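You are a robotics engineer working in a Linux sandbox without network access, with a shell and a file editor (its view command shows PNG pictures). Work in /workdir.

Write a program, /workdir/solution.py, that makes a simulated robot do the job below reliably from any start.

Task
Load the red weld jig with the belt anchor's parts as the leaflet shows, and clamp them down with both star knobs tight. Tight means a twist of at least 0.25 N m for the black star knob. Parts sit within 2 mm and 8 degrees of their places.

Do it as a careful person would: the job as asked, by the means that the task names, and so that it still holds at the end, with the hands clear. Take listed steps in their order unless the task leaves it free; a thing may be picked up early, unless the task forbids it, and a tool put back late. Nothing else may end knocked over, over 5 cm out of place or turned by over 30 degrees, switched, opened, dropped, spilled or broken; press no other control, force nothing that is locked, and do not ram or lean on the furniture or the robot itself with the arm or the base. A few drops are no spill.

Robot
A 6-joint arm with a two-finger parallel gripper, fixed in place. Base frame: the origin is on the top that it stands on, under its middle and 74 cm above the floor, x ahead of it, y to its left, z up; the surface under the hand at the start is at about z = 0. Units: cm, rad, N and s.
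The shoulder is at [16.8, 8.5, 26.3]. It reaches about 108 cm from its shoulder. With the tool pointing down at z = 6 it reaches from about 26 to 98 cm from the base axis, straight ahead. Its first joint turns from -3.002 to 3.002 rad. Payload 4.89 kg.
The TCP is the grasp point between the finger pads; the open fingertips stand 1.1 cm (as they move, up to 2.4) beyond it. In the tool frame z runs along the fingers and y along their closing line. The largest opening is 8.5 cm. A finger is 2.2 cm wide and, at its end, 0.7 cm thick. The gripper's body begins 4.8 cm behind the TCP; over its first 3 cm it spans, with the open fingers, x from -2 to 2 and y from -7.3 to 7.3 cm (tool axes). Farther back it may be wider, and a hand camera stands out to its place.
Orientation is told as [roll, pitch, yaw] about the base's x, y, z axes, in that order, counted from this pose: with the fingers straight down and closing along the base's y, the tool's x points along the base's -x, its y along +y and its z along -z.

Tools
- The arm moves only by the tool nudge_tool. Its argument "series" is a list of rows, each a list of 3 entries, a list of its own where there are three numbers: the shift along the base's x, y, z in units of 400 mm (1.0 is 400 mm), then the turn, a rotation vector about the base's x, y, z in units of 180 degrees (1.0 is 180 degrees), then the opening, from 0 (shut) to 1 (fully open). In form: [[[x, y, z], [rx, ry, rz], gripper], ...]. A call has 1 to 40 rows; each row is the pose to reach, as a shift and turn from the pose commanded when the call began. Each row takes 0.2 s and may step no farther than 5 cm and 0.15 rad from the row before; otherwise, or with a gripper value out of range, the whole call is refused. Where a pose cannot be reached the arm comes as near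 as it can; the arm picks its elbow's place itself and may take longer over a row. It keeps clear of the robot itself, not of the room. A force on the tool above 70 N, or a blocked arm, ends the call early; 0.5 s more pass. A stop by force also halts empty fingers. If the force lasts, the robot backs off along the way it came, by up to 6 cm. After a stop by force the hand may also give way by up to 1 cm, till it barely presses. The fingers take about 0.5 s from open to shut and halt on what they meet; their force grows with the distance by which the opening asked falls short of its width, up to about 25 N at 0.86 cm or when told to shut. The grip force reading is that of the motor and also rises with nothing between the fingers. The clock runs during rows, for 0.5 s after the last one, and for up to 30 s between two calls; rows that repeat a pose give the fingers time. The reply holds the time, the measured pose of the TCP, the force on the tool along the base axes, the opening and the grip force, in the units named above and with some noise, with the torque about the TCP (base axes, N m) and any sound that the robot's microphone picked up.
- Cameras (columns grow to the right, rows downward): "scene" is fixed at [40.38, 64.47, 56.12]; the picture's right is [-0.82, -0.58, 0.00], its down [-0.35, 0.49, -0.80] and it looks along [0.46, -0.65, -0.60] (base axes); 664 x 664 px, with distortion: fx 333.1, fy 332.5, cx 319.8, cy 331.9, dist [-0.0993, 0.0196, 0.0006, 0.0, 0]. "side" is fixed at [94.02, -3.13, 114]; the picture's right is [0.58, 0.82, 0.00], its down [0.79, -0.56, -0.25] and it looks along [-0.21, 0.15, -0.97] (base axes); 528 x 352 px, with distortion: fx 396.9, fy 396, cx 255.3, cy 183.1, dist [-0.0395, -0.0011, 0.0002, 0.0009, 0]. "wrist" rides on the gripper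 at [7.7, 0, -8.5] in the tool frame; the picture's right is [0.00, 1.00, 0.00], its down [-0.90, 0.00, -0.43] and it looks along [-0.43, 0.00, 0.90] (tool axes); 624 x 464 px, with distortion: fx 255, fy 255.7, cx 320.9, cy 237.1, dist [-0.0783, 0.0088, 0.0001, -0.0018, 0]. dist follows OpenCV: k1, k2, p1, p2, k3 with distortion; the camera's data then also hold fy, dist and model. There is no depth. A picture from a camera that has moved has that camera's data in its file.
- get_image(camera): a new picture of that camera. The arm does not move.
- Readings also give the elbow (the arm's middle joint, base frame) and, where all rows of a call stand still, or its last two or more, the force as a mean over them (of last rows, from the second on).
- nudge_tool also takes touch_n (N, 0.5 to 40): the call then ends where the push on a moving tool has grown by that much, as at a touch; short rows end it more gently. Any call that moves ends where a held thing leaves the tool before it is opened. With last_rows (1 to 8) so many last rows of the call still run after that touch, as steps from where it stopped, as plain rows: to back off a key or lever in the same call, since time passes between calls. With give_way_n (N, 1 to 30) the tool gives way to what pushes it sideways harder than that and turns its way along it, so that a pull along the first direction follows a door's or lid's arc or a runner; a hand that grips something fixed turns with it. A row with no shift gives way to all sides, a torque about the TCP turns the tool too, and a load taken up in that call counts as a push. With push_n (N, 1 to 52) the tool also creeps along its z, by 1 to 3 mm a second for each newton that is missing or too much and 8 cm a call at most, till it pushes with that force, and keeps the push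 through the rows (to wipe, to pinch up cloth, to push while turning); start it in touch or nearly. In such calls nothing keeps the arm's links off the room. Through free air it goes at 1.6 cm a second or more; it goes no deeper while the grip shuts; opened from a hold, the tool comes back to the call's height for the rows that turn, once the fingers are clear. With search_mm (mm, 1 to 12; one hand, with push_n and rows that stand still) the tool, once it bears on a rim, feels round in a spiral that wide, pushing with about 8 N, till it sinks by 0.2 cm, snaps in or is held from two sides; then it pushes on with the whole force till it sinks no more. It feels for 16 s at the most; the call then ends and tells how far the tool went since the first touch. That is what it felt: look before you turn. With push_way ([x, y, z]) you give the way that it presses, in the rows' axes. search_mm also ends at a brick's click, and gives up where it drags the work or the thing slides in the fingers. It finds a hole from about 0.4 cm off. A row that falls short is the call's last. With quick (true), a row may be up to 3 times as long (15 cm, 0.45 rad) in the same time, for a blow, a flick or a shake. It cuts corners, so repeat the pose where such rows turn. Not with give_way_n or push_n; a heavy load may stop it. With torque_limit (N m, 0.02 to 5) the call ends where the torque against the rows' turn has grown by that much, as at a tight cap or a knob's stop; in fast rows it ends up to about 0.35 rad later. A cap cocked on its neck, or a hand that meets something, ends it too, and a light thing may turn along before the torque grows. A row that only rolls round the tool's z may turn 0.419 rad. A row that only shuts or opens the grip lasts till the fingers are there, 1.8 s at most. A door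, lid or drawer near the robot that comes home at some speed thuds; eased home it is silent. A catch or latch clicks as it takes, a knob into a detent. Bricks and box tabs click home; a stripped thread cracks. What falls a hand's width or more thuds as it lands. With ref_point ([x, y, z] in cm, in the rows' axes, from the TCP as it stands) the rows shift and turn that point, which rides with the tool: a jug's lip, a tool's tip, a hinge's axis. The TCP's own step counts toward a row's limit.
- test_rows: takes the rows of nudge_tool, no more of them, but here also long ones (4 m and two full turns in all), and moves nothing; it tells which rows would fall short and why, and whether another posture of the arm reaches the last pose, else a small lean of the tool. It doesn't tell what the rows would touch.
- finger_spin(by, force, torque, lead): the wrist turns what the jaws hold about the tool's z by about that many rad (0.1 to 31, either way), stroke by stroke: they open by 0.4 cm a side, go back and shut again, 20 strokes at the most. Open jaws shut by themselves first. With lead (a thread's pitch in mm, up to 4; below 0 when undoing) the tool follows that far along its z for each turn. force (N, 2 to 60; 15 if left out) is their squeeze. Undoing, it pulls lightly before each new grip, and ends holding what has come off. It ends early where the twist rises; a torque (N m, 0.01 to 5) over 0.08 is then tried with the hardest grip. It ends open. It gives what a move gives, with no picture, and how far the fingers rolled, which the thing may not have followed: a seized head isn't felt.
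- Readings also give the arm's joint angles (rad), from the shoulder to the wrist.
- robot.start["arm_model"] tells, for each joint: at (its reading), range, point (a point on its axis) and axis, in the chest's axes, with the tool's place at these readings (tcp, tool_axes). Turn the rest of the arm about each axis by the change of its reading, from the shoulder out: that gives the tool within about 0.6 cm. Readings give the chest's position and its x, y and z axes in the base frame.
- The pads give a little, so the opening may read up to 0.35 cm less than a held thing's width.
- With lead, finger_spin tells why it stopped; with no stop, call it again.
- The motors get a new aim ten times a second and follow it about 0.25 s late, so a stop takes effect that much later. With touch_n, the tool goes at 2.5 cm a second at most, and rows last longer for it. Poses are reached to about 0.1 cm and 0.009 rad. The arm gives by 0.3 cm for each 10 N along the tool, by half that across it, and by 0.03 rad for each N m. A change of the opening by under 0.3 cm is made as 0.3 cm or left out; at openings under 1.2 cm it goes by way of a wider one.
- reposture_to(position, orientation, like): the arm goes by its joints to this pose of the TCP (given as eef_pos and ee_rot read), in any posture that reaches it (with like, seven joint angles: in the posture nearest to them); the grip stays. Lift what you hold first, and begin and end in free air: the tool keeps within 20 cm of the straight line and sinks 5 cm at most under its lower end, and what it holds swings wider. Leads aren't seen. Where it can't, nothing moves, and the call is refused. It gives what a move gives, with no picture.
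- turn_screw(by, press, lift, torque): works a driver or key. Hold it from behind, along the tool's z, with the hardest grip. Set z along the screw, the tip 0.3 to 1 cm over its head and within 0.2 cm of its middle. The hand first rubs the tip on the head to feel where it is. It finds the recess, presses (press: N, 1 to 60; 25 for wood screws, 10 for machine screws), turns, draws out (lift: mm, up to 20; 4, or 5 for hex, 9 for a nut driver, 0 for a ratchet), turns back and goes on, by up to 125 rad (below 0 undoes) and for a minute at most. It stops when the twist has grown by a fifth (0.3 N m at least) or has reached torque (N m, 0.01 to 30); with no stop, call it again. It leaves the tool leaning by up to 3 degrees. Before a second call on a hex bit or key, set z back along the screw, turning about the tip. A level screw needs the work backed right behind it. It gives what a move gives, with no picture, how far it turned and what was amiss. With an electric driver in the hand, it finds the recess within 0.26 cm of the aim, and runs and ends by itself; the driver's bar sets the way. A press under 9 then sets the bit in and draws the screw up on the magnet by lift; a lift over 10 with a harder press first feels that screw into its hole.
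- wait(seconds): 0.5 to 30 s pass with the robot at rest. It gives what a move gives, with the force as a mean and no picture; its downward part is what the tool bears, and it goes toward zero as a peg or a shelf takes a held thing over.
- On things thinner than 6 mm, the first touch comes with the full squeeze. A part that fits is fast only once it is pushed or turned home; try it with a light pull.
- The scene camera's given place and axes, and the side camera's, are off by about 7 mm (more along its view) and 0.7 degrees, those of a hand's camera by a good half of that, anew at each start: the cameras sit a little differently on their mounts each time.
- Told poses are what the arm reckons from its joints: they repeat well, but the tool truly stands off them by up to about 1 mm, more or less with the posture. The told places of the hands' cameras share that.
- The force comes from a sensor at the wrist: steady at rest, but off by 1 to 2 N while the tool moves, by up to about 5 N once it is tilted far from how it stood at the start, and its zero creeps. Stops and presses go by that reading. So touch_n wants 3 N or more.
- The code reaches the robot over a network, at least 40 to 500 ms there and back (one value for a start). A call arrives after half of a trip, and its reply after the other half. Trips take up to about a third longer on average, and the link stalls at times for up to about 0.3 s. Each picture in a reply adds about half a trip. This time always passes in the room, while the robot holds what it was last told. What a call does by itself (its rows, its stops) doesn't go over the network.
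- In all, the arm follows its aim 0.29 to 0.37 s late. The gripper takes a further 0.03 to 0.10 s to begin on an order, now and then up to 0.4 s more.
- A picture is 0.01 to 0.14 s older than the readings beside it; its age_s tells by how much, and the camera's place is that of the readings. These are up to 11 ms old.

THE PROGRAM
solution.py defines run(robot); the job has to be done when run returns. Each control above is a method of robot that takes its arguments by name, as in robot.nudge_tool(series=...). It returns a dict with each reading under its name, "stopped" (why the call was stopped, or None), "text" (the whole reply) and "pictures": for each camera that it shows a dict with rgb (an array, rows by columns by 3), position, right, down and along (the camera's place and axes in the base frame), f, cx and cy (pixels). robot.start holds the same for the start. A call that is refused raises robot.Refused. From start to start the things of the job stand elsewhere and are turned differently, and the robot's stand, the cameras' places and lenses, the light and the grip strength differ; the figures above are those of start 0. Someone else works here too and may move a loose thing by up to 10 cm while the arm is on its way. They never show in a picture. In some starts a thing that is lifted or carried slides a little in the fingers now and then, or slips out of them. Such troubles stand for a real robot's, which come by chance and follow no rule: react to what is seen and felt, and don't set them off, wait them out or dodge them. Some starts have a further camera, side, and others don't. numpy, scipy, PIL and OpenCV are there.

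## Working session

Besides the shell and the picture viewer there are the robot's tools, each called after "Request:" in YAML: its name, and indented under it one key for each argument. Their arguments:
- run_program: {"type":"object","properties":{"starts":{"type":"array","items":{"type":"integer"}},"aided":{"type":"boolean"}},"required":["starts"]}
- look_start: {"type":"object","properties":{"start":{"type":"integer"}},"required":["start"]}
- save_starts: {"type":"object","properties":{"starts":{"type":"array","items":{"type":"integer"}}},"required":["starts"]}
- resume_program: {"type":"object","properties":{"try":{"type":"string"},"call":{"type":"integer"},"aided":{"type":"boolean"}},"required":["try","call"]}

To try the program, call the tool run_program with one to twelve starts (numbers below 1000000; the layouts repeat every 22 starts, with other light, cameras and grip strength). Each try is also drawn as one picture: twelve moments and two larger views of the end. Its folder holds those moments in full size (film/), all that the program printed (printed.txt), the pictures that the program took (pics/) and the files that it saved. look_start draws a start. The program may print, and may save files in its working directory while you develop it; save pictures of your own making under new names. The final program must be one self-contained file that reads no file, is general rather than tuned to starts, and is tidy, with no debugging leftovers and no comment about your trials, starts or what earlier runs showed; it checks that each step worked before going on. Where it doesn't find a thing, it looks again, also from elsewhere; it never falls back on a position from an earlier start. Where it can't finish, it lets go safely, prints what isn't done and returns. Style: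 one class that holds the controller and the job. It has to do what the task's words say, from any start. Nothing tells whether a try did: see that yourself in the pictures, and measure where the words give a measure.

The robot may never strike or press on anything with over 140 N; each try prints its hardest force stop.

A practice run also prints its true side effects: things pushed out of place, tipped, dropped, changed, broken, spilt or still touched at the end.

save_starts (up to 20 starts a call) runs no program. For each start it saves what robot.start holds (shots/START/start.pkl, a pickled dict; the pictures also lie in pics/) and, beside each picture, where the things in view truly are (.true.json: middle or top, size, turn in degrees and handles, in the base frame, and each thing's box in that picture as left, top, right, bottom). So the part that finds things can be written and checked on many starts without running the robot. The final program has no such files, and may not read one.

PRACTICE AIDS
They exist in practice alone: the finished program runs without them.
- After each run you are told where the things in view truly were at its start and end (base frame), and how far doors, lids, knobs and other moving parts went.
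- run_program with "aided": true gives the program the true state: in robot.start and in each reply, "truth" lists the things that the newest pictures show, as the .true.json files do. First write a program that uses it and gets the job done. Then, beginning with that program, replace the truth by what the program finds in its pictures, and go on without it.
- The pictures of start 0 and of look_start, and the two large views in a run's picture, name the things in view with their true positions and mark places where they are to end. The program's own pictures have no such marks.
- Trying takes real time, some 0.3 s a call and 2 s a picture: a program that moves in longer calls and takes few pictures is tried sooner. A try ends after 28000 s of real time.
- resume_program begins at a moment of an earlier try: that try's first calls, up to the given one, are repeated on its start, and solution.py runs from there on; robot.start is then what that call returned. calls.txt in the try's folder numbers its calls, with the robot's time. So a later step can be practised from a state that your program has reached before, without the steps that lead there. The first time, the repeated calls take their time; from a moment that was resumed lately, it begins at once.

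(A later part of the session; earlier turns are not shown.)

```bash
cd /workdir/dev; cat src/60_job.py
```

```text
# ----------------------------------------------------------------------------------------------
# The controller and the job
# ----------------------------------------------------------------------------------------------

SURVEY = ((-36, 8), (-30, -10), (0, -10), (30, -10), (36, 8), (0, 8))
OUTSKIRTS = ((-48, -12), (-45, 22), (-25, 12), (0, -20), (25, 12), (45, 22), (48, -12), (-32, 36), (32, 36))
ALL_ROUND = np.arange(12) * np.pi / 6
STEEP = (0.1, -0.1, 0.3, -0.3, 0.5, -0.5, 0.7, -0.7)
OBLIQUE = (-0.35, -0.2, -0.5, 0, 0.7, -0.7, 0.5, 0.2)
TOUCH = 8.0
TRIES = 20
PITCH, TIGHT = 0.125, 0.5
# Sideways offsets in the jig's axes with which a part feels for its way in: across the channel first, then all round.
WIGGLES = [radius * heading(np.radians(angle))[:2] for radius, angles in (
    (0, [0]), (0.14, [270, 90]), (0.27, [270, 90]), (0.14, [150, 330, 210, 30]),
    (0.25, [180, 0, 120, 300, 240, 60, 150, 330, 210, 30])) for angle in angles]


class Trouble(Exception):
    """The job cannot go on."""


class Setback(Trouble):
    """A step did not work, but may be begun anew."""


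class JigLoader:
    """Finds the parts with the hand's camera and loads them into the jig one by one."""

    def __init__(self, robot):
        self.robot = robot
        self.reading = robot.start
        self.told_mount = inv(self.tool) @ camera_pose(robot.start["pictures"]["wrist"])
        self.mount = self.told_mount
        self.gap = FULL_GAP
        self.jig = self.leaflet = self.leaflet_home = self.tint = self.held = None
        self.room = make_room()
        self.loose, self.loaded, self.lost, self.doubted = [], [], [], []

    # Moving

    @property
    def tool(self):
        frame = pose(*self.reading["eef_pos"])
        frame[:3, :3] = Rotation.from_euler("xyz", self.reading["ee_rot"]).as_matrix()
        return frame @ POINT_DOWN

    def things(self, but=None):
        return [obstacle(SHAPES[part.kind], part.place) for part in self.loose + self.loaded if part is not but]

    def follow(self, path, aim=None, **guard):
        """Runs the tool through the poses; tells whether it came to the last one.

        aim is the pose that was last commanded, needed where a contact holds the tool off it.
        """
        opening = 0.0 if self.held else self.gap / FULL_GAP
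        for first in range(0, len(path), 40):
            stretch = path[first:first + 40]
            start = self.tool if aim is None else [aim, *path][first]
            rows = [[((step - start)[:3, 3] / 40).tolist(), (rotation_vector(step @ inv(start)) / np.pi).tolist(),
                     opening] for step in stretch]
            self.reading = self.robot.nudge_tool(series=rows, **guard)
            if self.held and (self.reading["finger_gap"] < 0.1 or "left the tool" in str(self.reading["stopped"])):
                self.lose()
            if self.reading["stopped"] or norm((self.tool - stretch[-1])[:3, 3]) > 0.5:
                return False
        return True

    def move(self, path, aim=None):
        """Follows a path that should be free; if the arm is stopped, it backs off and shuns that pose."""
        start = self.tool
        if not self.follow([*path, path[-1]], aim):
            reached = np.argmin([separation(step, self.tool) for step in path])
            self.room.shunned.append(path[min(reached + 1, len(path) - 1)])
            back = [start, *path[:reached]][:-4:-1]
            self.follow([*straight(self.tool, back[0]), *back[1:]])
            raise Setback("the arm stopped on its way")

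    def set_gap(self, gap):
        self.gap = gap
        self.follow([self.tool])

    def travel(self, goal, gap=None):
        """Goes to a pose by a free way."""
        widest = self.held.width if self.held else max(self.gap, gap or 0)
        path = route(self.tool, goal, widest, self.room, self.things(), self.held)
        if path is None:
            self.room.shunned.append(goal)
            raise Setback("there is no free way")
        self.gap = gap or self.gap
        self.move(path)

    # Looking

    def fixtures(self):
        return [(JIG, self.jig), (EASEL, self.leaflet), (STAND, np.eye(4))]

    def look(self):
        picture = self.robot.get_image(camera="wrist")["pictures"]["wrist"]
        tool = camera_pose(picture) @ inv(self.told_mount)
        view = make_view(picture, tool, self.mount, self.reading["finger_gap"])
        if self.leaflet is not None:
            read_bench(view, self.tint, self.jig, self.fixtures())
        return view

    def look_at(self, point, span, yaws=ALL_ROUND, leans=STEEP):
        """A view of the point from this far, or None if the arm can't get one."""
        now, options = joints_for(self.tool, False), []
        blockers = [thing.planes for thing in (self.room.stand, *self.room.furniture)]
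        for yaw, (rank, lean) in product(yaws, enumerate(leans)):
            tool = pose(yaw=yaw) @ tilt(0, lean) @ POINT_DOWN
            tool = shifted(tool, point - apply(tool @ self.mount, span * unit(np.array([0, -0.2, 1]))))
            options.append((0.15 * abs(joints_for(tool, False) - now).sum() + 0.25 * rank, tool))
        things = self.things()
        free = (tool for _, tool in sorted(options, key=lambda option: option[0])
                if is_free(tool, FULL_GAP, self.room, things, margin=2.0)
                and not any(hidden(planes, point[None] + UP, (tool @ self.mount)[:3, 3])[0] for planes in blockers))
        for tool in islice(free, 3):
            with suppress(Setback):
                self.travel(tool, FULL_GAP)
                return self.look()
        return None

    def find_bench(self):
        """Finds the jig and the leaflet from high up."""
        self.room.shunned.clear()
        self.move(way_up(self.tool, self.room))
        for turn in (0, -0.3, 0.3, -0.7, 0.6, -1.1):
            self.travel(pose(*SHOULDER[:2], 0, turn) @ pose(54, -8, 56) @ tilt(0, 0.3) @ POINT_DOWN)
            overview = self.look()
            self.tint = wood_tint(overview)
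            self.jig = find_jig(overview, self.tint)
            self.leaflet = None if self.jig is None else find_leaflet(overview, self.jig @ pose(0, 19), self.tint)
            if self.leaflet is not None:
                self.room = make_room(self.jig, self.leaflet)
                return overview
        raise Setback("the jig and its leaflet are not in sight")

    def survey(self):
        """Fits the camera's mount to views of the jig from all sides, and finds the parts."""
        views = [self.find_bench()]
        yaws = sorted(yaw_of(self.jig) + np.arange(4) * np.pi / 2,
                      key=lambda yaw: joints_for(pose(*self.jig[:2, 3], 18, yaw) @ POINT_DOWN, False)[5])
        middle = apply(self.jig, [0, -1, 2])
        views += filter(None, (self.look_at(middle, 27, (yaw, yaw - 0.3, yaw + 0.3), (0, 0.2, -0.2)) for yaw in yaws))
        self.fit_mount(views)
        bench = list(filter(None, (self.look_at(apply(self.jig, [*spot, 0]), 38) for spot in SURVEY)))
        self.fit_mount(views + bench)
        for view in bench:
            read_bench(view, self.tint, self.jig, self.fixtures())
        self.loose = find_parts(bench, self.missing(), [], toppled=False)

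    def fit_mount(self, views):
        mount, jig, support = calibrate(views, self.mount, self.jig)
        if support < 0.4:
            raise Setback("the views of the jig do not agree")
        self.mount, self.jig = mount, jig
        for view in views:
            view.camera = view.tool @ self.mount
        self.leaflet = fit_place(views, LEAFLET, self.leaflet, (10, 7, 5, 4, 3, 2, 2), spread=(2, 2, 0.1))[0]
        self.room = make_room(self.jig, self.leaflet)

    def missing(self):
        """The kinds of the parts whose places are not known."""
        kinds = [kind for kind, _ in PLAN]
        for part in self.loose + self.loaded + [self.held] * bool(self.held):
            kinds.remove(part.kind)
        return kinds

    def forget(self, parts):
        """Notes that these parts have to be sought anew, first round the places where they were."""
        self.loose = [other for other in self.loose if not any(other is part for part in parts)]
        self.lost += [(part.kind, part.place[:3, 3], is_perched(part.kind, part.place)) for part in parts]

    def forget_gone(self, view, but=None):
        """Forgets the parts that the view no longer shows, each place once only; tells whether there were any."""
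        gone = [part for part in self.loose
                if part is not but and all(norm((part.place - place)[:3, 3]) > 1 for place in self.doubted)
                and is_gone(view, part, [other for other in self.loose if other is not part])]
        self.doubted += [part.place for part in gone]
        self.forget(gone)
        return bool(gone)

    def add_found(self, views):
        """Notes the missing parts that the views show, but no faint ones at places that were seen empty."""
        for part in find_parts(views, self.missing(), self.loose, toppled=True):
            if part.merit > SURE_AGAIN or all(norm((part.place - place)[:2, 3]) > 3 for place in self.doubted):
                self.loose.append(part)

    def covers(self, parts=()):
        return [(JIG, self.jig), *((SHAPES[part.kind], part.place) for part in [*self.loaded, *parts])]

    def seek_on_bench(self, kind, spot):
        """Seeks the missing parts on the bench round a spot, from two sides."""
        first = self.look_at(spot, 29, leans=OBLIQUE)
        if first:
            across = yaw_of(self.tool @ POINT_DOWN) + np.linspace(1.3, 2 * np.pi - 1.3, 9)
            views = [first, *filter(None, [self.look_at(spot, 29, across, OBLIQUE)])]
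            for view in views:
                self.forget_gone(view)
            self.add_found(views)

    def seek_fallen(self, kind, spot):
        """Seeks a missing part round a spot from four sides, also on top of other things."""
        sides = yaw_of(self.jig) + np.add.outer(np.arange(4) * np.pi / 2, [0, 0.4, -0.4])
        views = list(filter(None, (self.look_at(spot + 3 * UP, 27, yaws, OBLIQUE) for yaws in sides)))
        if len(views) > 1:
            near = [part for part in self.loose if norm(part.place[:3, 3] - spot) < 25]
            place, merit = find_fallen(views, kind, spot, self.covers(near))
            if merit > SURE_FALLEN and is_perched(kind, place):
                self.loose.append(Record(kind=kind, place=place))
            else:
                self.add_found(views)

    def search(self, kind, around, fell=False):
        """Looks round a point, then over the bench and the jig, till a missing part of this kind shows."""
        around, known = around * [1, 1, 0], [part for part in self.loose if part.kind == kind]
        steps = [(self.seek_on_bench, apply(self.jig, [*spot, 0])) for spot in SURVEY + OUTSKIRTS]
        steps += [(self.seek_fallen, apply(self.jig, [s * 8, 0, 0])) for s in SIDES]
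        first = [(seek, around) for seek in (self.seek_on_bench, self.seek_fallen)[::-1 if fell else 1]]
        for seek, spot in first + sorted(steps, key=lambda step: norm(step[1] - around)):
            if kind not in self.missing() or any(part.kind == kind and all(part is not old for old in known) for part in self.loose):
                return
            seek(kind, spot)

    def find_lost(self):
        while self.lost:
            self.search(*self.lost[0])
            del self.lost[0]

    # The leaflet, where it stands in the arm's way

    def sight_leaflet(self):
        """Finds the leaflet anew, near the place where it should be."""
        for yaws in (ALL_ROUND, *np.split(ALL_ROUND, 4)):
            view = self.look_at(apply(self.leaflet, [0, 0, 6]), 44, yaws)
            place = view and find_leaflet(view, self.leaflet, self.tint)
            if place is not None:
                self.leaflet, self.room = place, make_room(self.jig, place)
                return
        raise Setback("the leaflet is not in sight")

    def carry_leaflet(self, path):
        """Pinches the leaflet's top edge and carries it along the path, just off the bench."""
        self.travel(shifted(path[0], UP * EDGE_RISE), FULL_GAP)
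        if self.follow([*straight(self.tool, path[0], 0.5), path[0]], touch_n=TOUCH):
            self.set_gap(0.0)
            self.follow([self.tool] * 2)
            self.follow([*(shifted(tool, UP * 0.6) for tool in path), *[path[-1]] * 2], touch_n=2 * TOUCH)
            place = self.tool @ inv(path[0]) @ self.leaflet
            self.leaflet = pose(*place[:2, 3], 0, yaw_of(place))
            self.room = make_room(self.jig, self.leaflet)
            self.set_gap(FULL_GAP)
        self.follow(straight(self.tool, shifted(self.tool, UP * EDGE_RISE), 1.0))
        self.sight_leaflet()

    def clear_leaflet(self, tool):
        """Moves the leaflet out of the way of a tool pose; if parts stand in its own way, tells those instead."""
        self.sight_leaflet()
        bare, things = make_room(self.jig), self.things()
        grips = [(part, choose_grip(part, None, bare, [])) for part in self.loose]
        tools = [tool, *(part.place @ inv(grip.hold) for part, grip in grips if grip)]
        for goal in leaflet_places(self.leaflet, self.jig, tools, things):
            path = plan_carry(self.leaflet, goal, self.jig, 0.6)
            if path:
                in_the_way = list(compress(self.loose, swept(self.leaflet, goal, things)))
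                if not in_the_way:
                    self.leaflet_home = self.leaflet if self.leaflet_home is None else self.leaflet_home
                    self.carry_leaflet(path)
                return in_the_way
        raise Trouble("the leaflet stands in the way and cannot be moved")

    def return_leaflet(self):
        """Puts the leaflet back if it has been moved."""
        if self.leaflet_home is None:
            return
        self.sight_leaflet()
        if separation(self.leaflet, self.leaflet_home) > 2:
            path = plan_carry(self.leaflet, self.leaflet_home, self.jig, 0.1)
            if path and not any(swept(self.leaflet, self.leaflet_home, self.things())):
                self.carry_leaflet(path)
        if separation(self.leaflet, self.leaflet_home) > 3:
            raise Setback("the leaflet is not back in its place")

    # Taking and setting down

    def best_pick(self, parts, target=None):
        """Of these parts the one that is best to take and to carry, with its grip, or None."""
        def cost(plan):
            return plan[1].cost + (0 if target is None else 0.1 * norm((plan[0].place - target)[:2, 3]))

        plans = [(part, choose_grip(part, target, self.room, self.things(but=part))) for part in parts]
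        return min((plan for plan in plans if plan[1]), key=cost, default=None)

    def plan_pick(self, kind, target):
        """The part of this kind that is best to take, else one that is in the way, with its grip."""
        if not any(part.kind == kind for part in self.loose):
            self.search(kind, self.jig[:3, 3])
        parts = [part for part in self.loose if is_perched(part.kind, part.place)][:1]
        parts = parts or [part for part in self.loose if part.kind == kind]
        if not parts:
            raise Trouble(f"no {kind} is in sight")
        if plan := self.best_pick(parts, target if parts[0].kind == kind else None):
            return plan
        hemmed = [obstacle(SHAPES[part.kind], part.place) for part in parts if choose_grip(part, None, self.room, [])]
        gaps = [(clearance(obstacle(SHAPES[other.kind], other.place), hemmed, 7), other)
                for other in self.loose if other.kind != kind]
        for gap, other in sorted(gaps, key=lambda each: each[0]):
            if plan := gap < 7 and self.best_pick([other]):
                return plan
        if self.room.shunned:
            self.room.shunned.clear()
            raise Setback(f"no grip on the {kind} has worked")
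        for part in parts:
            if grip := not hemmed and choose_grip(part, None, make_room(self.jig), []):
                if plan := self.best_pick(self.clear_leaflet(part.place @ inv(grip.hold))):
                    return plan
                raise Setback("the leaflet stood in the way")
        raise Trouble(f"the {parts[0].kind} cannot be gripped")

    def sight_part(self, view, part, others):
        """The part's place as a close view shows it, or None if it is not there."""
        if is_perched(part.kind, part.place):
            place, support = fit_place([view], SHAPES[part.kind], part.place, (3, 2, 2, 1.5), self.covers(others), [0.05] * 3 + [0.02] * 3)
            return place if support > LEAST_MERIT else None
        for aside in (0, -SHEET, SHEET):
            seen = examine([view], [covered_by(view, others)], part.kind, shifted(part.place, aside * view.tool[:3, 1] * [1, 1, 0]))
            if seen and seen.merit > SURE_MERIT:
                return seen.place
        place, support = fit_place([view], SHAPES[part.kind], part.place, covers=view.fixtures)
        return place if support > SURE_OUTLINE else None

    def pick(self, part, grip):
        """Takes a part up, after a close look at it and its neighbours."""
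        self.travel(shifted(part.place @ inv(grip.hold), grip.lift.way * STAND_OFF), max(grip.lift.gap, 3.0))
        view = self.look()
        others = [other for other in self.loose if other is not part]
        place = self.sight_part(view, part, others)
        if place is None:
            self.room.shunned.append(part.place @ inv(grip.hold))
            self.doubted.append(part.place)
            self.forget([part])
            raise Setback(f"the {part.kind} is not where it was")
        part.place = place
        grip.lift = way_out(grip, part, self.room, self.things(but=part))
        if self.forget_gone(view, but=part) or grip.lift is None:
            raise Setback(f"things round the {part.kind} have moved")
        tool, way, self.gap = part.place @ inv(grip.hold), grip.lift.way, grip.lift.gap
        above = shifted(tool, way * STAND_OFF)
        self.move([*straight(self.tool, above), *straight(above, shifted(tool, way * 5))])
        if self.follow([*straight(self.tool, tool, 0.4), tool], touch_n=TOUCH):
            self.set_gap(0.0)
            self.follow([self.tool] * 2)
            least, most = (grip.width / 2, grip.lift.gap - 0.4) if grip.skew else (grip.width - 0.45, grip.width + 0.3)
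            if max(least, 0.1) < self.reading["finger_gap"] < most:
                grip.hold, grip.skew, grip.source = grip.squared, 0.0, place
                self.held, self.loose = grip, others
                return self.move([*straight(tool, shifted(tool, way), 0.4), *straight(shifted(tool, way), above, 2)], tool)
            self.set_gap(grip.lift.gap)
        self.room.shunned.append(tool)
        self.forget([part] + [other for other in others if norm((other.place - tool)[:2, 3]) < 14])
        self.follow(straight(self.tool, above, 1.5))
        raise Setback(f"the fingers did not close on the {part.kind}")

    def let_go(self, gap):
        """Opens the fingers a little and draws the hand back."""
        self.held = None
        self.set_gap(gap)
        start = self.tool
        clear = shifted(start, UP * 2)
        self.follow([*straight(start, clear, 0.7), *straight(clear, shifted(start, UP * STAND_OFF), 2.5),
                     shifted(start, UP * STAND_OFF)])

    def park(self, target=None):
        """Sets the held part down on a free spot in easy reach, to take it anew."""
        grip = self.held
        tool = choose_parking(grip, self.tool[:3, 3], target, self.jig, self.room, self.things())
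        self.travel(shifted(tool, UP * STAND_OFF))
        self.move(straight(self.tool, shifted(tool, UP * 4)))
        self.follow([*straight(self.tool, shifted(tool, UP * 0.8), 0.4),
                     *straight(shifted(tool, UP * 0.8), shifted(tool, -UP * 0.05), 0.15)], touch_n=5)
        self.let_go(min(grip.lift.gap + 1, FULL_GAP))
        self.lost.append((grip.kind, (tool @ grip.hold)[:3, 3], False))

    def lose(self):
        """Clears the hand after a slip and notes where to seek the part."""
        kind, gap = self.held.kind, self.reading["finger_gap"]
        self.lost.append((kind, self.tool[:3, 3], True))
        self.let_go(min(gap + 0.8, FULL_GAP) * (gap > 0.1))
        raise Setback(f"the {kind} slipped from the fingers")

    # Loading

    def sight_jig(self, view):
        """The jig's place as this view shows it, so that the arm's own errors cancel."""
        covers = self.covers()[1:]
        if self.held:
            covers.append((SHAPES[self.held.kind], view.tool @ self.held.hold))
        relative = inv(view.camera) @ self.jig
        x, support = fit_edges([view], JIG, lambda x: [relative @ pose(*x)], (0.1, 0.1, 0.05, 0.003),
                               (3, 2, 2, 1.5), covers)
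        return self.jig @ pose(*x) if support > 0.4 and norm(x[:3]) < 0.4 else self.jig

    def lower(self, path, wiggles):
        """Follows a path down to its end; where the part catches, yields to the pin or tries a little aside."""
        aside, level, touch = np.zeros(3), np.inf, TOUCH if self.held.width > 1 else 0.75 * TOUCH
        self.follow(path, touch_n=touch)
        while self.tool[2, 3] > path[-1][2, 3] + 0.67:
            rest = [step for step in path if step[2, 3] < self.tool[2, 3]]
            here = shifted(rest[0], UP * (self.tool - rest[0])[2, 3])
            if here[2, 3] < level - 0.7:
                level, yielded, untried = here[2, 3], (self.tool - here)[:3, 3], list(wiggles)
            if not untried:
                return False
            aim, aside = shifted(here, aside), yielded + self.jig[:3, :2] @ untried.pop(0)
            steps = [shifted(step, aside) for step in [*(shifted(here, UP * rise) for rise in (0.3, 0.3, 0.15, 0)), *rest]]
            self.follow([shifted(aim, UP * 0.2), *steps], aim, touch_n=touch)
        return True

    def catch_thread(self, path, wiggles):
        """Sets the held knob on its stud and turns it in a little; tells whether it then holds against a light pull."""
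        last_steps = [step for step in path if step[2, 3] < path[-1][2, 3] + 1.9]
        for wiggle in wiggles:
            steps = [shifted(step, self.jig[:3, :2] @ wiggle) for step in last_steps]
            self.move(straight(self.tool, steps[0], 1.0))
            if self.follow(steps, touch_n=5):
                return False
            knob = self.tool @ self.held.hold
            self.follow([knob @ pose(0, 0, -0.05 - PITCH * turn / (2 * np.pi), -turn) @ inv(self.held.hold)
                         for turn in np.arange(1, 12) * 0.14])
            if not self.follow(straight(self.tool, shifted(self.tool, UP * 0.6), 0.1), touch_n=5):
                return True
        return False

    def tighten(self, gap):
        """Centres the fingers on the knob that has caught its thread, and spins it tight."""
        knob, self.held = self.tool @ self.held.hold, None
        self.set_gap(gap)
        self.follow(straight(self.tool, pose(*knob[:2, 3], self.tool[2, 3], yaw_of(self.tool @ POINT_DOWN)) @ POINT_DOWN))
        for _ in range(5):
            self.reading = self.robot.finger_spin(by=25, lead=10 * PITCH, torque=TIGHT)
            if "rose to the torque" in self.reading["text"]:
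                return
        self.let_go(gap)
        raise Trouble("the knob does not come tight")

    def insert(self, target):
        """Lowers the held part onto its pins and lets go; gives the part as it should now sit, or None."""
        grip = self.held
        for wiggles in (WIGGLES[:9], WIGGLES, WIGGLES):
            entry = way_in(grip, self.jig @ target, self.room, self.things())
            if entry is None:
                return None
            local = inv(self.jig) @ entry.place
            self.travel(shifted(entry.place, UP * (HOVER - local[2, 3])) @ inv(grip.hold))
            view = self.look()
            before = self.tool @ grip.hold
            grip.hold, support = fit_hold(view, self.mount, grip)
            if support < 0.3:
                return None
            if not same_place(grip.kind, before, self.tool @ grip.hold, 0.4):
                continue
            jig = self.sight_jig(view)
            path = [jig @ step @ inv(grip.hold) for step in descent(grip.kind, local)]
            self.move(straight(self.tool, path[0]))
            if (self.catch_thread if grip.kind == "knob" else self.lower)(path, wiggles):
                if grip.kind == "knob":
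                    self.tighten(entry.gap)
                self.let_go(entry.gap)
                return Record(kind=grip.kind, place=self.jig @ local)
            self.move(straight(self.tool, shifted(self.tool, UP * (path[0] - self.tool)[2, 3]), 1.0))
        return None

    def is_seated(self, part, view):
        """Whether the view shows the part in its place in the jig."""
        jig = self.sight_jig(view)
        error, support = fit_seat(view, part.kind, jig @ inv(self.jig) @ part.place, self.covers())
        return support > 0.45 and norm(error[:3]) < 0.2 and (abs(error[3]) < 0.12 or part.kind in ("knob", "tube"))

    def check_seat(self, part):
        """Counts a part as loaded if it shows in its seat, from here or from one of four sides; tells whether it does."""
        sides = (self.look_at(part.place[:3, 3], 22, yaw_of(self.jig) + yaw + np.array([0, 0.4, -0.4]))
                 for yaw in np.arange(4) * np.pi / 2)
        if self.is_seated(part, self.look()) or any(view and self.is_seated(part, view) for view in sides):
            self.loaded.append(part)
            return True
        return False

    def has_fallen_home(self, kind, target):
        """Whether a part that slipped has dropped into its seat; a knob would not be screwed on."""
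        for part in self.loose:
            if (part.kind == kind != "knob" and same_place(kind, part.place, self.jig @ target, 0.5)
                    and self.check_seat(Record(kind=kind, place=self.jig @ target))):
                self.loose = [other for other in self.loose if other is not part]
                return True
        return False

    def load(self, kind, target):
        """Brings a part of this kind to its place, by way of the bench if it needs another grip."""
        if not self.held:
            self.find_lost()
            if self.has_fallen_home(kind, target):
                return
            self.pick(*self.plan_pick(kind, self.jig @ target))
        wanted = self.held.kind == kind
        part = wanted and self.held.direct and self.insert(target)
        if not part:
            self.park(self.jig @ target if wanted else None)
            raise Setback(f"the {kind} does not go in")
        if not self.check_seat(part):
            self.forget([part])
            raise (Trouble if kind == "knob" else Setback)(f"the {kind} is not in its seat")

    # The job

    def persist(self, step, *arguments):
        """Runs a step, and begins it anew after each setback."""
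        for tries_left in reversed(range(TRIES)):
            try:
                return step(*arguments)
            except Setback:
                if not tries_left:
                    raise

    def withdraw(self):
        """Sets down what is still held, puts the leaflet back and takes the hand clear."""
        self.room.shunned.clear()
        if self.held:
            self.park()
        self.return_leaflet()
        if self.jig is not None and not self.look_at(self.jig[:3, 3], 38):
            raise Setback("there is no free way up")

    def work(self):
        try:
            self.persist(self.survey)
            for kind, target in PLAN:
                self.room.shunned.clear()
                self.persist(self.load, kind, target)
        except (Trouble, self.robot.Refused) as trouble:
            print(f"Stopped, as {trouble}. Not loaded:", ", ".join(kind for kind, _ in PLAN[len(self.loaded):]))
        try:
            self.persist(self.withdraw)
        except (Trouble, self.robot.Refused) as trouble:
            print(f"Not cleared up, as {trouble}.")


def run(robot):
    JigLoader(robot).work()
```

```bash
cd /workdir/dev; cat src/30_arm.py src/90_debug.py; cat plan2.py t59.py
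```

```text
# ----------------------------------------------------------------------------------------------
# The arm and the hand
# ----------------------------------------------------------------------------------------------

SHOULDER = np.array([6.0, 0.0, 26.3])
UPPER_ARM, FOREARM, WRIST_LINK, WRIST_OFFSET, HAND_LENGTH = 42.5, 39.2, 9.97, 13.4, 24.2
JOINT_LOW = np.array([-2.9, -1.6, 0.14, -1.1, 0.45, -2.98])
JOINT_HIGH = np.array([2.9, 1.9, 2.78, 4.7, 2.7, 2.98])
POINT_DOWN = np.diag([-1.0, 1.0, -1.0, 1.0])
FULL_GAP = 8.5


def arm_axes(turn):
    return np.array([np.cos(turn), np.sin(turn), 0]), np.array([-np.sin(turn), np.cos(turn), 0])


def arm_chain(joints):
    """The elbow, the forearm's end and the wrist's centre (in the arm's plane), and the tool."""
    out, left = arm_axes(joints[0])
    slope = joints[1] + joints[2]
    droop = slope - joints[3]
    link = np.cos(droop) * out - np.sin(droop) * UP
    elbow = SHOULDER + UPPER_ARM * (np.sin(joints[1]) * out + np.cos(joints[1]) * UP)
    end = elbow + FOREARM * (np.sin(slope) * out + np.cos(slope) * UP)
    wrist = end + WRIST_OFFSET * left + WRIST_LINK * link
    z = np.cos(joints[4]) * left - np.sin(joints[4]) * (np.cos(droop) * UP + np.sin(droop) * out)
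    x = -link * np.cos(joints[5]) - np.cross(z, link) * np.sin(joints[5])
    tool = np.eye(4)
    tool[:3] = np.column_stack([x, np.cross(z, x), z, wrist + HAND_LENGTH * z])
    return elbow, end, wrist, tool


def joints_for(tool, limited=True):
    """The joint angles for a pose of the tool, or None if it is out of reach."""
    x, z = tool[:3, 0], tool[:3, 2]
    wrist = tool[:3, 3] - HAND_LENGTH * z - SHOULDER
    radius = np.hypot(wrist[0], wrist[1])
    if limited and radius < WRIST_OFFSET + 4:
        return None
    turn = np.arctan2(wrist[1], wrist[0]) - np.arcsin(min(WRIST_OFFSET / radius, 1))
    out, left = arm_axes(turn)
    droop = np.arctan2(-z @ out, -z[2])
    link = np.cos(droop) * out - np.sin(droop) * UP
    ahead, height = (wrist - WRIST_LINK * link) @ out, wrist[2] - WRIST_LINK * link[2]
    bend = (ahead ** 2 + height ** 2 - UPPER_ARM ** 2 - FOREARM ** 2) / (2 * UPPER_ARM * FOREARM)
    elbow = np.arccos(np.clip(bend, -1, 1))
    lift = np.arctan2(ahead, height) - np.arctan2(FOREARM * np.sin(elbow),
                                                  UPPER_ARM + FOREARM * np.cos(elbow))
    joints = np.array([turn, lift, elbow, lift + elbow - droop, np.arccos(np.clip(z @ left, -1, 1)),
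                       np.arctan2(link @ tool[:3, 1], -link @ x)])
    if limited and not ((joints > JOINT_LOW) & (joints < JOINT_HIGH)).all():
        return None
    return joints


def arm_spheres(joints):
    """Centres and radii of spheres that cover the arm from the shoulder to the flange."""
    elbow, end, wrist, tool = arm_chain(joints)
    left, z = arm_axes(joints[0])[1], tool[:3, 2]
    corner, heel = end + WRIST_OFFSET * left, end + 1.5 * unit(end - elbow)
    links = [(SHOULDER + 13.8 * left, elbow + 13.8 * left, 5.2, 12), (elbow + 17.5 * left, elbow, 6.0, 4),
             (elbow, end, 4.1, 12), (heel, heel, 5.0, 1), (end - 2.5 * left, corner, 4.2, 5),
             (corner + 0.25 * (corner - wrist), wrist, 4.2, 4), (wrist - 2.5 * z, wrist + 10 * z, 4.2, 6)]
    return (np.vstack([np.linspace(a, b, count) for a, b, _, count in links]),
            np.concatenate([np.full(count, radius) for _, _, radius, count in links]))


def fingertip(gap):
    """How far the fingertips stand beyond the TCP at this opening."""
    return np.sqrt(5.75 ** 2 - (gap / 2 - 0.55) ** 2) - 3.35


@lru_cache(maxsize=None)
def hand_shape(gap):
    """The gripper and its camera in the tool's frame; the first two solids are the pads."""
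    y, tip = gap / 2, fingertip(gap)
    swing = 0.8 * (1 - gap / FULL_GAP) - 0.13
    knuckle_y, knuckle_z = 3.06 + 3.18 * np.cos(swing), -8.35 + 3.18 * np.sin(swing)
    links = [
        (1.1, [(y, tip), (y + 0.7, tip), (y + 0.7, tip - 3.75), (y, tip - 3.75)]),
        (0.75, [(y + 0.7, tip - 0.6), (y + 1.3, tip - 1.3), (y + 1.45, tip - 3.9), (y + 0.7, tip - 3.9)]),
        (1.35, [(y + 0.2, tip - 3.8), (y + 1.5, tip - 3.8), (y + 3.1, tip - 4.6), (y + 3.1, tip - 5.6),
                (y + 0.2, tip - 5.0)]),
        (1.95, [(y + 0.15, tip - 4.3), (y + 1.35, tip - 4.3), (2.2, -8), (0.6, -7.5)]),
        (1.35, [(y + 2, tip - 4.7), (y + 3.1, tip - 4.7), (knuckle_y + 0.8, knuckle_z),
                (knuckle_y, knuckle_z - 0.8), (3, -9)])]
    solids = [bar([(s * a, b) for a, b in profile], -half, half) for half, profile in links for s in SIDES]
    solids += [box(-3.4, 3.4, -4, 4, -14, -6.4), box(3.4, 10, -2.4, 2.4, -12.5, -7)]
    return shape(solids, step=0.6)


import sys, pickle, time, traceback, copy
np.set_printoptions(precision=2, suppress=True, linewidth=200)
LOG = open('log.txt', 'w'); T0 = time.time(); CALLS = [0]; NV = [0]; LEANT = []; ME = []; TRUTH = []; SETBACKS = []; DROPS = {}
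def log(*a):
    print('[%d t%.0f r%.0f]' % (CALLS[0], ME[0].reading.get('t', 0) if ME else 0, time.time() - T0), *a, file=LOG, flush=True)
def six(T): return '%s %s' % (T[:3, 3].round(2), (rotation_vector(T) * 57.3).round(1))
class Spy:
    def __init__(s, r): s.r = r; s.start = r.start; s.Refused = r.Refused
    def __getattr__(s, n):
        def f(**k):
            CALLS[0] += 1; o = getattr(s.r, n)(**k)
            if o.get('truth'): TRUTH[:] = o['truth']
            if 'leant' in o['text'] and not LEANT: LEANT.append(1); log('  ! LEANT', o['text'].replace('\n', ' '))
            if n != 'get_image' and (o['stopped'] or n != 'nudge_tool' or 'reach' in o['text'] or 'sound' in o['text'].lower() or 'heard' in o['text']):
                log('  !', n, ' '.join(l for l in o['text'].split('\n') if not l.startswith(('joint', 'elbow', 'chest', 't:', 'ee_rot'))).replace('the force on the tool changed by as much as was asked; the commanded pose now lies on the row\'s line, as far along as the tool got', 'TOUCH').replace('; the commanded pose is now the measured one', '')[:600])
            elif n == 'nudge_tool' and 'touch_n' in k: log('  guarded end F', o['ft_force'], 'gap', o['finger_gap'])
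            return o
        return f
def wrapf(name, show):
    f = globals()[name]
    def g(*a, **k):
        o = f(*a, **k); show(o, *a, **k); return o
    globals()[name] = g
def overlay(view, items, name):
    im = np.clip(view.tones * 150, 0, 255).astype(np.uint8); im = cv2.resize(im, None, fx=2, fy=2, interpolation=cv2.INTER_CUBIC)
    for body, rel, col in items:
        for q in project(view, apply(rel, body.points[visible_edges(view, body, rel)[0]])): cv2.circle(im, tuple(np.rint(q * 2 + .5).astype(int)), 1, col, -1)
    cv2.imwrite('o%03d_%s.jpg' % (NV[0], name), im[..., ::-1])
def s_hold(o, view, mount, grip):
    log('  hold', grip.kind, 'sup %.2f' % o[1], 'd', (o[0] - grip.hold)[:3, 3], (rotation_vector(o[0] @ inv(grip.hold)) * 57.3).round(1), 'gap', view.gap)
    overlay(view, [(SHAPES[grip.kind], inv(mount) @ o[0], (255, 0, 0))], 'hold')
wrapf('fit_hold', s_hold)
def s_seat(o, view, kind, place, covers):
    x, sup = o; log('  seat', kind, x[:3], 'yaw %.1f sup %.2f' % (57.3 * x[3], sup))
    overlay(view, [(SHAPES[kind], inv(view.camera) @ pose(*x[:3]) @ place @ pose(yaw=x[3]), (255, 0, 0))], 'seat')
wrapf('fit_seat', s_seat)
wrapf('find_parts', lambda o, views, wanted, known, toppled: log('  find', wanted if len(wanted) < 6 else len(wanted), '->', [(p.kind, p.place[:2, 3].round(1).tolist(), round(float(p.merit), 2), *([] if p.place[2, 2] > .9 else ['DOWN', (-p.place[2, :3]).round(1).tolist()])) for p in o]))
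def s_ex(o, views, taken, kind, place):
    if traceback.extract_stack()[-3].name not in ('find_parts', '<listcomp>'):
        log('  seen', kind, o and ('%.2f' % o.merit, (o.place - place)[:2, 3], round(57.3 * yaw_of(o.place @ inv(place)), 1)))
        if o: overlay(views[0], [(SHAPES[kind], inv(views[0].camera) @ o.place, (255, 0, 0))], 'seen')
wrapf('examine', s_ex)
def s_fallen(o, views, kind, spot, covers):
    J = inv(ME[0].jig); c = SHAPES[kind].corners; mid = apply(J @ o[0], (c.max(0) + c.min(0)) / 2)
    log('  fallen', kind, 'views', len(views), 'merit %.2f' % o[1], 'mid', mid, 'down', -o[0][2, :3], 'perched', is_perched(kind, o[0]), 'truth', [apply(J, t['centre']) for t in TRUTH if 'centre' in t and norm((apply(J, t['centre']) - mid)[:2]) < 3])
    for i, v in enumerate(views): overlay(v, [(SHAPES[kind], inv(v.camera) @ o[0], (255, 0, 0))], 'fall%d' % i)
wrapf('find_fallen', s_fallen)
class Debug(JigLoader):
    def state(s): return {k: v for k, v in s.__dict__.items() if k not in ('robot', 'reading')}
    def look(s):
        if s.held and len(s.loaded) in DROPS:
            s.follow(straight(s.tool, shifted(s.tool, s.jig[:3, :3] @ DROPS.pop(len(s.loaded))), 0.5))
            held, s.held = s.held, None; s.set_gap(min(held.width + 1, FULL_GAP)); s.follow([s.tool] * 3); s.set_gap(0.0); s.held = held; s.lose()
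        v = JigLoader.look(s); NV[0] = CALLS[0]
        pickle.dump(dict(tool=v.tool, mount=s.mount, gap=v.gap, hold=s.held and s.held.hold, held=s.held and s.held.kind, loose=[(p.kind, p.place) for p in s.loose], loaded=[(p.kind, p.place) for p in s.loaded]), open('v%03d.pkl' % NV[0], 'wb')); return v
    def persist(s, step, *a):
        if step == s.load:
            n = len(s.loaded); pickle.dump(s.state(), open('st%02d_c%d.pkl' % (n, CALLS[0]), 'wb'))
            if n == 0: pickle.dump(dict(jig=s.jig, leaflet=s.leaflet, parts=[(p.kind, p.place) for p in s.loose]), open('world.pkl', 'wb'))
            log('LOAD', n, a[0])
        def logged(*a):
            try: return step(*a)
            except Exception as e:
                log(' SETBACK' if isinstance(e, Setback) else ' TROUBLE', repr(e))
                SETBACKS.append(len(s.loaded))
                if SETBACKS.count(len(s.loaded)) > 8 or CALLS[0] > 800: raise SystemExit('debug abort')
                if isinstance(e, Setback): pickle.dump(s.state(), open('st%02d_c%d.pkl' % (len(s.loaded), CALLS[0]), 'wb'))
                raise
        return JigLoader.persist(s, logged, *a)
    def survey(s):
        if not RESUME: JigLoader.survey(s)
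    def pick(s, part, grip):
        T = part.place @ inv(grip.hold)
        log(' pick', part.kind, part.place[:2, 3], 'lean %.0f w %.1f skew %.1f gap %.1f cost %.1f lee %.1f' % (57.3 * np.arccos(min(1, -T[2, 2])), grip.width, grip.skew, grip.lift.gap, grip.cost, leeway(T, s.room)), 'direct' if grip.direct else 'park')
        o = JigLoader.pick(s, part, grip); log(' picked gap', s.reading['finger_gap'], 'F', s.reading['ft_force']); return o
    def follow(s, path, aim=None, **guard):
        ok = JigLoader.follow(s, path, aim, **guard)
        if not ok and not s.reading['stopped']: log('  ! SHORT by', (s.tool - path[-1])[:3, 3], 'F', s.reading['ft_force'], s.reading['text'].replace('\n', ' ')[-200:])
        return ok
    def set_gap(s, gap):
        if s.gap == 0 and sys._getframe(1).f_code.co_name == 'pick': log('  reopen from gap', s.reading['finger_gap']); s.robot.get_image(camera='wrist')
        return JigLoader.set_gap(s, gap)
    def sight_jig(s, view):
        j = JigLoader.sight_jig(s, view); log('  jig', six(inv(s.jig) @ j)); return j
    def lose(s):
        log(' SLIP', s.held.kind, 'in jig', (inv(s.jig) @ s.tool)[:3, 3]); return JigLoader.lose(s)
    def catch_thread(s, path, w):
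        c = CALLS[0]; o = JigLoader.catch_thread(s, path, w); log('  lower', o, 'calls', (CALLS[0] - c) // 4, 'left %.2f' % ((s.tool - path[-1])[2, 3] - .12), 'aside', inv(s.jig)[:2, :3] @ (s.tool - path[-1])[:3, 3]); return o
    def lower(s, path, w):
        c = CALLS[0]; o = JigLoader.lower(s, path, w); log('  lower', o, 'calls', CALLS[0] - c, 'left %.2f' % ((s.tool - path[-1])[2, 3] - .12), 'aside', inv(s.jig)[:2, :3] @ (s.tool - path[-1])[:3, 3]); return o
    def sight_leaflet(s):
        a = s.leaflet; JigLoader.sight_leaflet(s); log('  leaflet in jig', six(inv(s.jig) @ s.leaflet), 'vs expected', six(inv(a) @ s.leaflet))
    def park(s, target=None):
        log(' park'); return JigLoader.park(s, target)
    def let_go(s, gap):
        if s.held: log('  let go at', six(inv(s.jig) @ s.tool @ s.held.hold), 'F', s.reading['ft_force'], 'gap %.1f' % gap)
        return JigLoader.let_go(s, gap)
def run(robot):
    spy = Spy(robot)
    if RESUME and 'wrist' not in robot.start.get('pictures', {}): spy.start = dict(robot.start, pictures=robot.get_image(camera='wrist')['pictures'])
    j = Debug(spy); ME.append(j)
    try:
        if RESUME:
            j.__dict__.update(pickle.load(open(RESUME, 'rb'))); j.room = make_room(j.jig, j.leaflet); CALLS[0] = int(RESUME.split('_c')[-1][:-4])
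            full = list(PLAN); n = len(j.loaded)
            class Rest(list):
                def __iter__(s): return iter(full if sys._getframe(1).f_code.co_name != 'work' else full[n:])
            globals()['PLAN'] = Rest(full)
        j.work()
    except BaseException:
        log(traceback.format_exc()); print(traceback.format_exc().strip().split('\n')[-1])
    log('END')
import pickle,glob,sys,time,numpy as np
exec(''.join(open(f).read()+'\n\n' for f in sorted(glob.glob('/workdir/dev/src/[0-6]*.py'))))
np.set_printoptions(precision=1,suppress=True,linewidth=200)
class Rob:
    class Refused(Exception): pass
class Dry(JigLoader):
    def __init__(s,w):
        s.robot=Rob; s.T=w['jig']@pose(0,-8,35); s.T=pose(*s.T[:3,3])@POINT_DOWN; s.gap=FULL_GAP; s.jig=w['jig']; s.leaflet=w['leaflet']; s.leaflet_home=s.held=None
        s.room=make_room(s.jig,s.leaflet); s.loose=[Record(kind=k,place=p) for k,p in w['parts']]; s.loaded=[]; s.lost=[]; s.jig_views=[]; s.out=[]
        s.mount=np.eye(4); s.mount[:3]=np.array([[0,1,0],[-.9,0,-.43],[-.43,0,.9],[7.7,0,-8.5]]).T; s.reading=dict(finger_gap=1)
    @property
    def tool(s): return s.T
    def follow(s,path,aim=None,**k): s.T=path[-1]; return True
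    def look(s): return Record(tool=s.T)
    def survey(s): pass
    def sight_leaflet(s): pass
    def search(s,*a): pass
    def carry_leaflet(s,path):
        a=s.leaflet; JigLoader.carry_leaflet(s,path); s.out.append('LEAFLET by %s yaw %.1f'%(inv(s.jig)[:2,:3]@(s.leaflet-a)[:3,3],yaw_of(inv(a)@s.leaflet)))
    def pick(s,part,g):
        s.travel(shifted(part.place@inv(g.hold),g.lift.way*STAND_OFF),max(g.lift.gap,3.0))
        if g.cost>3.5 or not g.direct: s.out.append('%s r%.0f c%.1f lean%.0f w%.1f%s'%(part.kind,norm(part.place[:2,3]-SHOULDER[:2]),g.cost,np.degrees(np.arccos(min(1,-(part.place@inv(g.hold))[2,2]))),g.width,'' if g.direct else ' PARK%.1f'%g.skew))
        s.held=g; s.loose=[o for o in s.loose if o is not part]; g.hold,g.skew,g.source=g.squared,0.0,part.place
    def let_go(s,gap):
        s.last=s.held; s.at=s.T@s.held.hold; JigLoader.let_go(s,gap)
    def park(s,target=None):
        JigLoader.park(s,target); s.lost.clear(); s.loose.append(Record(kind=s.last.kind,place=settled(s.last.kind,s.at)))
    def insert(s,target):
        e=way_in(s.held,s.jig@target,s.room,s.things())
        if e is None: return None
        k=s.held.kind; local=inv(s.jig)@e.place; s.travel(shifted(e.place,UP*(HOVER-local[2,3]))@inv(s.held.hold)); s.T=e.place@inv(s.held.hold); s.let_go(e.gap); return Record(kind=k,place=e.place)
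    def check_seat(s,p): s.loaded.append(p); return True
    def has_fallen_home(s,*a): return False
    def persist(s,step,*a):
        def f(*a):
            try: return step(*a)
            except Setback as e:
                if 'does not go in' not in str(e): s.out.append('<%s>'%e)
                raise
        return JigLoader.persist(s,f,*a)
def simulate(w):
    d=Dry(w); d.work(); return d.out
if __name__=='__main__':
  for a in sys.argv[1:]:
    t=time.time(); w=pickle.load(open(f'worlds/{a}.pkl' if a.isdigit() else a,'rb')); o=simulate(w); print(a,'%.0fs'%(time.time()-t),'; '.join(o),flush=True)
import io,contextlib
exec(open('t56.py').read().split("tot=[]")[0])
WS=[pickle.load(open(W[L],'rb')) for L in sorted(W)]
POOL={}
for w in WS:
    for k,p in w['parts']: POOL.setdefault(k=='channel',[]).append((inv(w['jig'])@p)[:2,3])
def layout(seed):
    g=np.random.default_rng(seed); jig=WS[g.integers(22)]['jig']
    lf=jig@pose(g.uniform(-9,9),g.uniform(12.7,22),0,np.radians(g.normal(0,6)))
    fixed=[(obstacle(JIG,jig),0.2),(obstacle(EASEL,lf),1.7),(obstacle(STAND,np.eye(4)),1.5)]
    if clearance(fixed[1][0],[fixed[0][0]],1)<1: return layout(seed+100000)
    parts=[]
    for k,side in [('channel',0),('doubler',-1),('plate',1)]+[(k,s) for k in ('block','bracket','bulkhead','strap','knob','tube','nut','nut') for s in SIDES]:
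        for _ in range(3000):
            pool=POOL[k=='channel']; xy=pool[g.integers(len(pool))]+g.normal(0,2,2)
            if side: xy[0]=abs(xy[0])*side
            p=jig@pose(*xy,0,np.radians(g.uniform(-10,10)) if k=='channel' else g.uniform(0,6.3)); o=obstacle(SHAPES[k],p); c=apply(inv(jig)@p,SHAPES[k].corners)
            r=norm(p[:2,3]-SHOULDER[:2])
            if c[:,1].min()>-24 and abs(xy[0])<48 and 13<r<105 and all(clearance(o,[f],m)>=m for f,m in fixed):
                fixed.append((o,1.4)); parts.append((k,p)); break
        else: return layout(seed+100000)
    return dict(jig=jig,leaflet=lf,parts=parts)
if __name__=='__main__':
  for seed in eval(sys.argv[1]):
    w=layout(seed); pickle.dump(w,open(f'synth/{seed}.pkl','wb')); t=time.time(); d=Rec(w); d.stat=[]; d.doubted=[]; buf=io.StringIO()
    with contextlib.redirect_stdout(buf):
        try: d.work()
        except Exception as e: print('CRASH',repr(e))
    S=np.array([r[1:] for r in d.stat]+[[0]*9]); J=inv(w['jig'])
    left=[(p.kind,(J@p.place)[:2,3].round().tolist(),round(norm(p.place[:2,3]-SHOULDER[:2]))) for p in d.loose if p.kind==PLAN[min(len(d.loaded),18)][0]]
    print(seed,'%.0fs'%(time.time()-t),'base',J[:2,3].round(),'n',len(S)-1,'off %.0f'%S[:,2].sum(),'zmax %.0f'%S[:,4].max(),[o[:30] for o in d.out if o[0] in '<L' and 'stood' not in o][:6],'FAIL '+buf.getvalue()[:70]+str(left) if buf.getvalue() else '',flush=True)
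```

```bash
cd /workdir/dev; cat t56.py t66.py; ls synth | wc -l; cat build.sh
```

```text
import sys,os
exec(open('plan2.py').read().split("if __name__")[0])
class Rec(Dry):
    def travel(s,goal,gap=None):
        s.rec=[] if s.held else None; s.T0=s.T
        Dry.travel(s,goal,gap)
        if s.held:
            J=inv(s.jig); P=np.array([(J@t@s.held.hold)[:3,3] for t in [s.T0,*s.rec]]); seg=norm(np.diff(P,axis=0),axis=1); M=(P[1:]+P[:-1])/2
            js=np.array([joints_for(t,False) for t in [s.T0,*s.rec]])
            s.stat.append((s.held.kind,seg.sum(),seg[M[:,1]<-17].sum(),seg[M[:,1]<-22].sum(),seg[(abs(M[:,0])<15)&(abs(M[:,1])<9)].sum(),P[:,2].max(),min(P[0,1],P[-1,1])-P[:,1].min(),P[:,1].min(),abs(np.diff(js,axis=0)).max(),len(P)))
        s.rec=None
    rec=None
    def follow(s,path,aim=None,**k):
        if s.rec is not None: s.rec+=path
        return Dry.follow(s,path,aim,**k)
W={}
for f in sorted(glob.glob('/workdir/runs/0[34]*/world.pkl')): W[int(f.split('start')[1].split('/')[0])%22]=f
tot=[]
for L in [l for l in sorted(W) if l%2==int(sys.argv[1])]:
    t=time.time(); d=Rec(pickle.load(open(W[L],'rb'))); d.stat=[]; d.work(); S=np.array([r[1:] for r in d.stat]); tot.append([*S[:,:4].sum(0),len(S),S[:,-1].sum()])
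    print(L,'%.0fs'%(time.time()-t),'n',len(S),'len %.0f edge %.0f off %.0f jig %.0f'%tuple(S[:,:4].sum(0)),'zmax %.0f dj %.2f'%(S[:,4].max(),S[:,7].max()),'bulges',[(r[0],round(r[6]),round(r[7])) for r in d.stat if r[6]>2 and r[7]<-17],[o[:30] for o in d.out if o[0] in '<L'],flush=True)
print(np.sum(tot,0))
exec(open('plan2.py').read().split("if __name__")[0])
w=pickle.load(open('synth/55.pkl','rb')); jig=w['jig']
for L in (8,2,0,16,1,13,9):
  jig=pickle.load(open(f'worlds/{L}.pkl','rb'))['jig']; print('base',inv(jig)[:2,3].round())
  for x,y,a in ((6.7,14.7,9),(8,13,0),(8,13,-10),(8,14,10),(0,13,0),(-8,13,0),(-8,14,10),(-8,14,-10)):
    room=make_room(jig,jig@pose(x,y,0,np.radians(a))); out=[]
    for k,t in PLAN:
        if k in('knob','nut','tube'):
            T=shifted(pose(yaw=0.3)@POINT_DOWN,(jig@t)[:3,3]+UP*2.5); out.append(leeway(T,room))
    print('   ',(x,y,a),np.array(out))
for seed in (42,57,120):
    w=pickle.load(open(f'synth/{seed}.pkl','rb')); d=Dry(w); print(seed,leeway(d.T,d.room),(inv(w['jig'])@w['leaflet'])[:2,3])
160
#!/bin/bash
# build.sh [resume pickle]
cd /workdir/dev
(for f in src/[0-6]*.py; do cat $f; echo; echo; done; echo "RESUME = '$1'"; cat src/90_debug.py) > ../solution.py
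python3 -m py_compile ../solution.py
```

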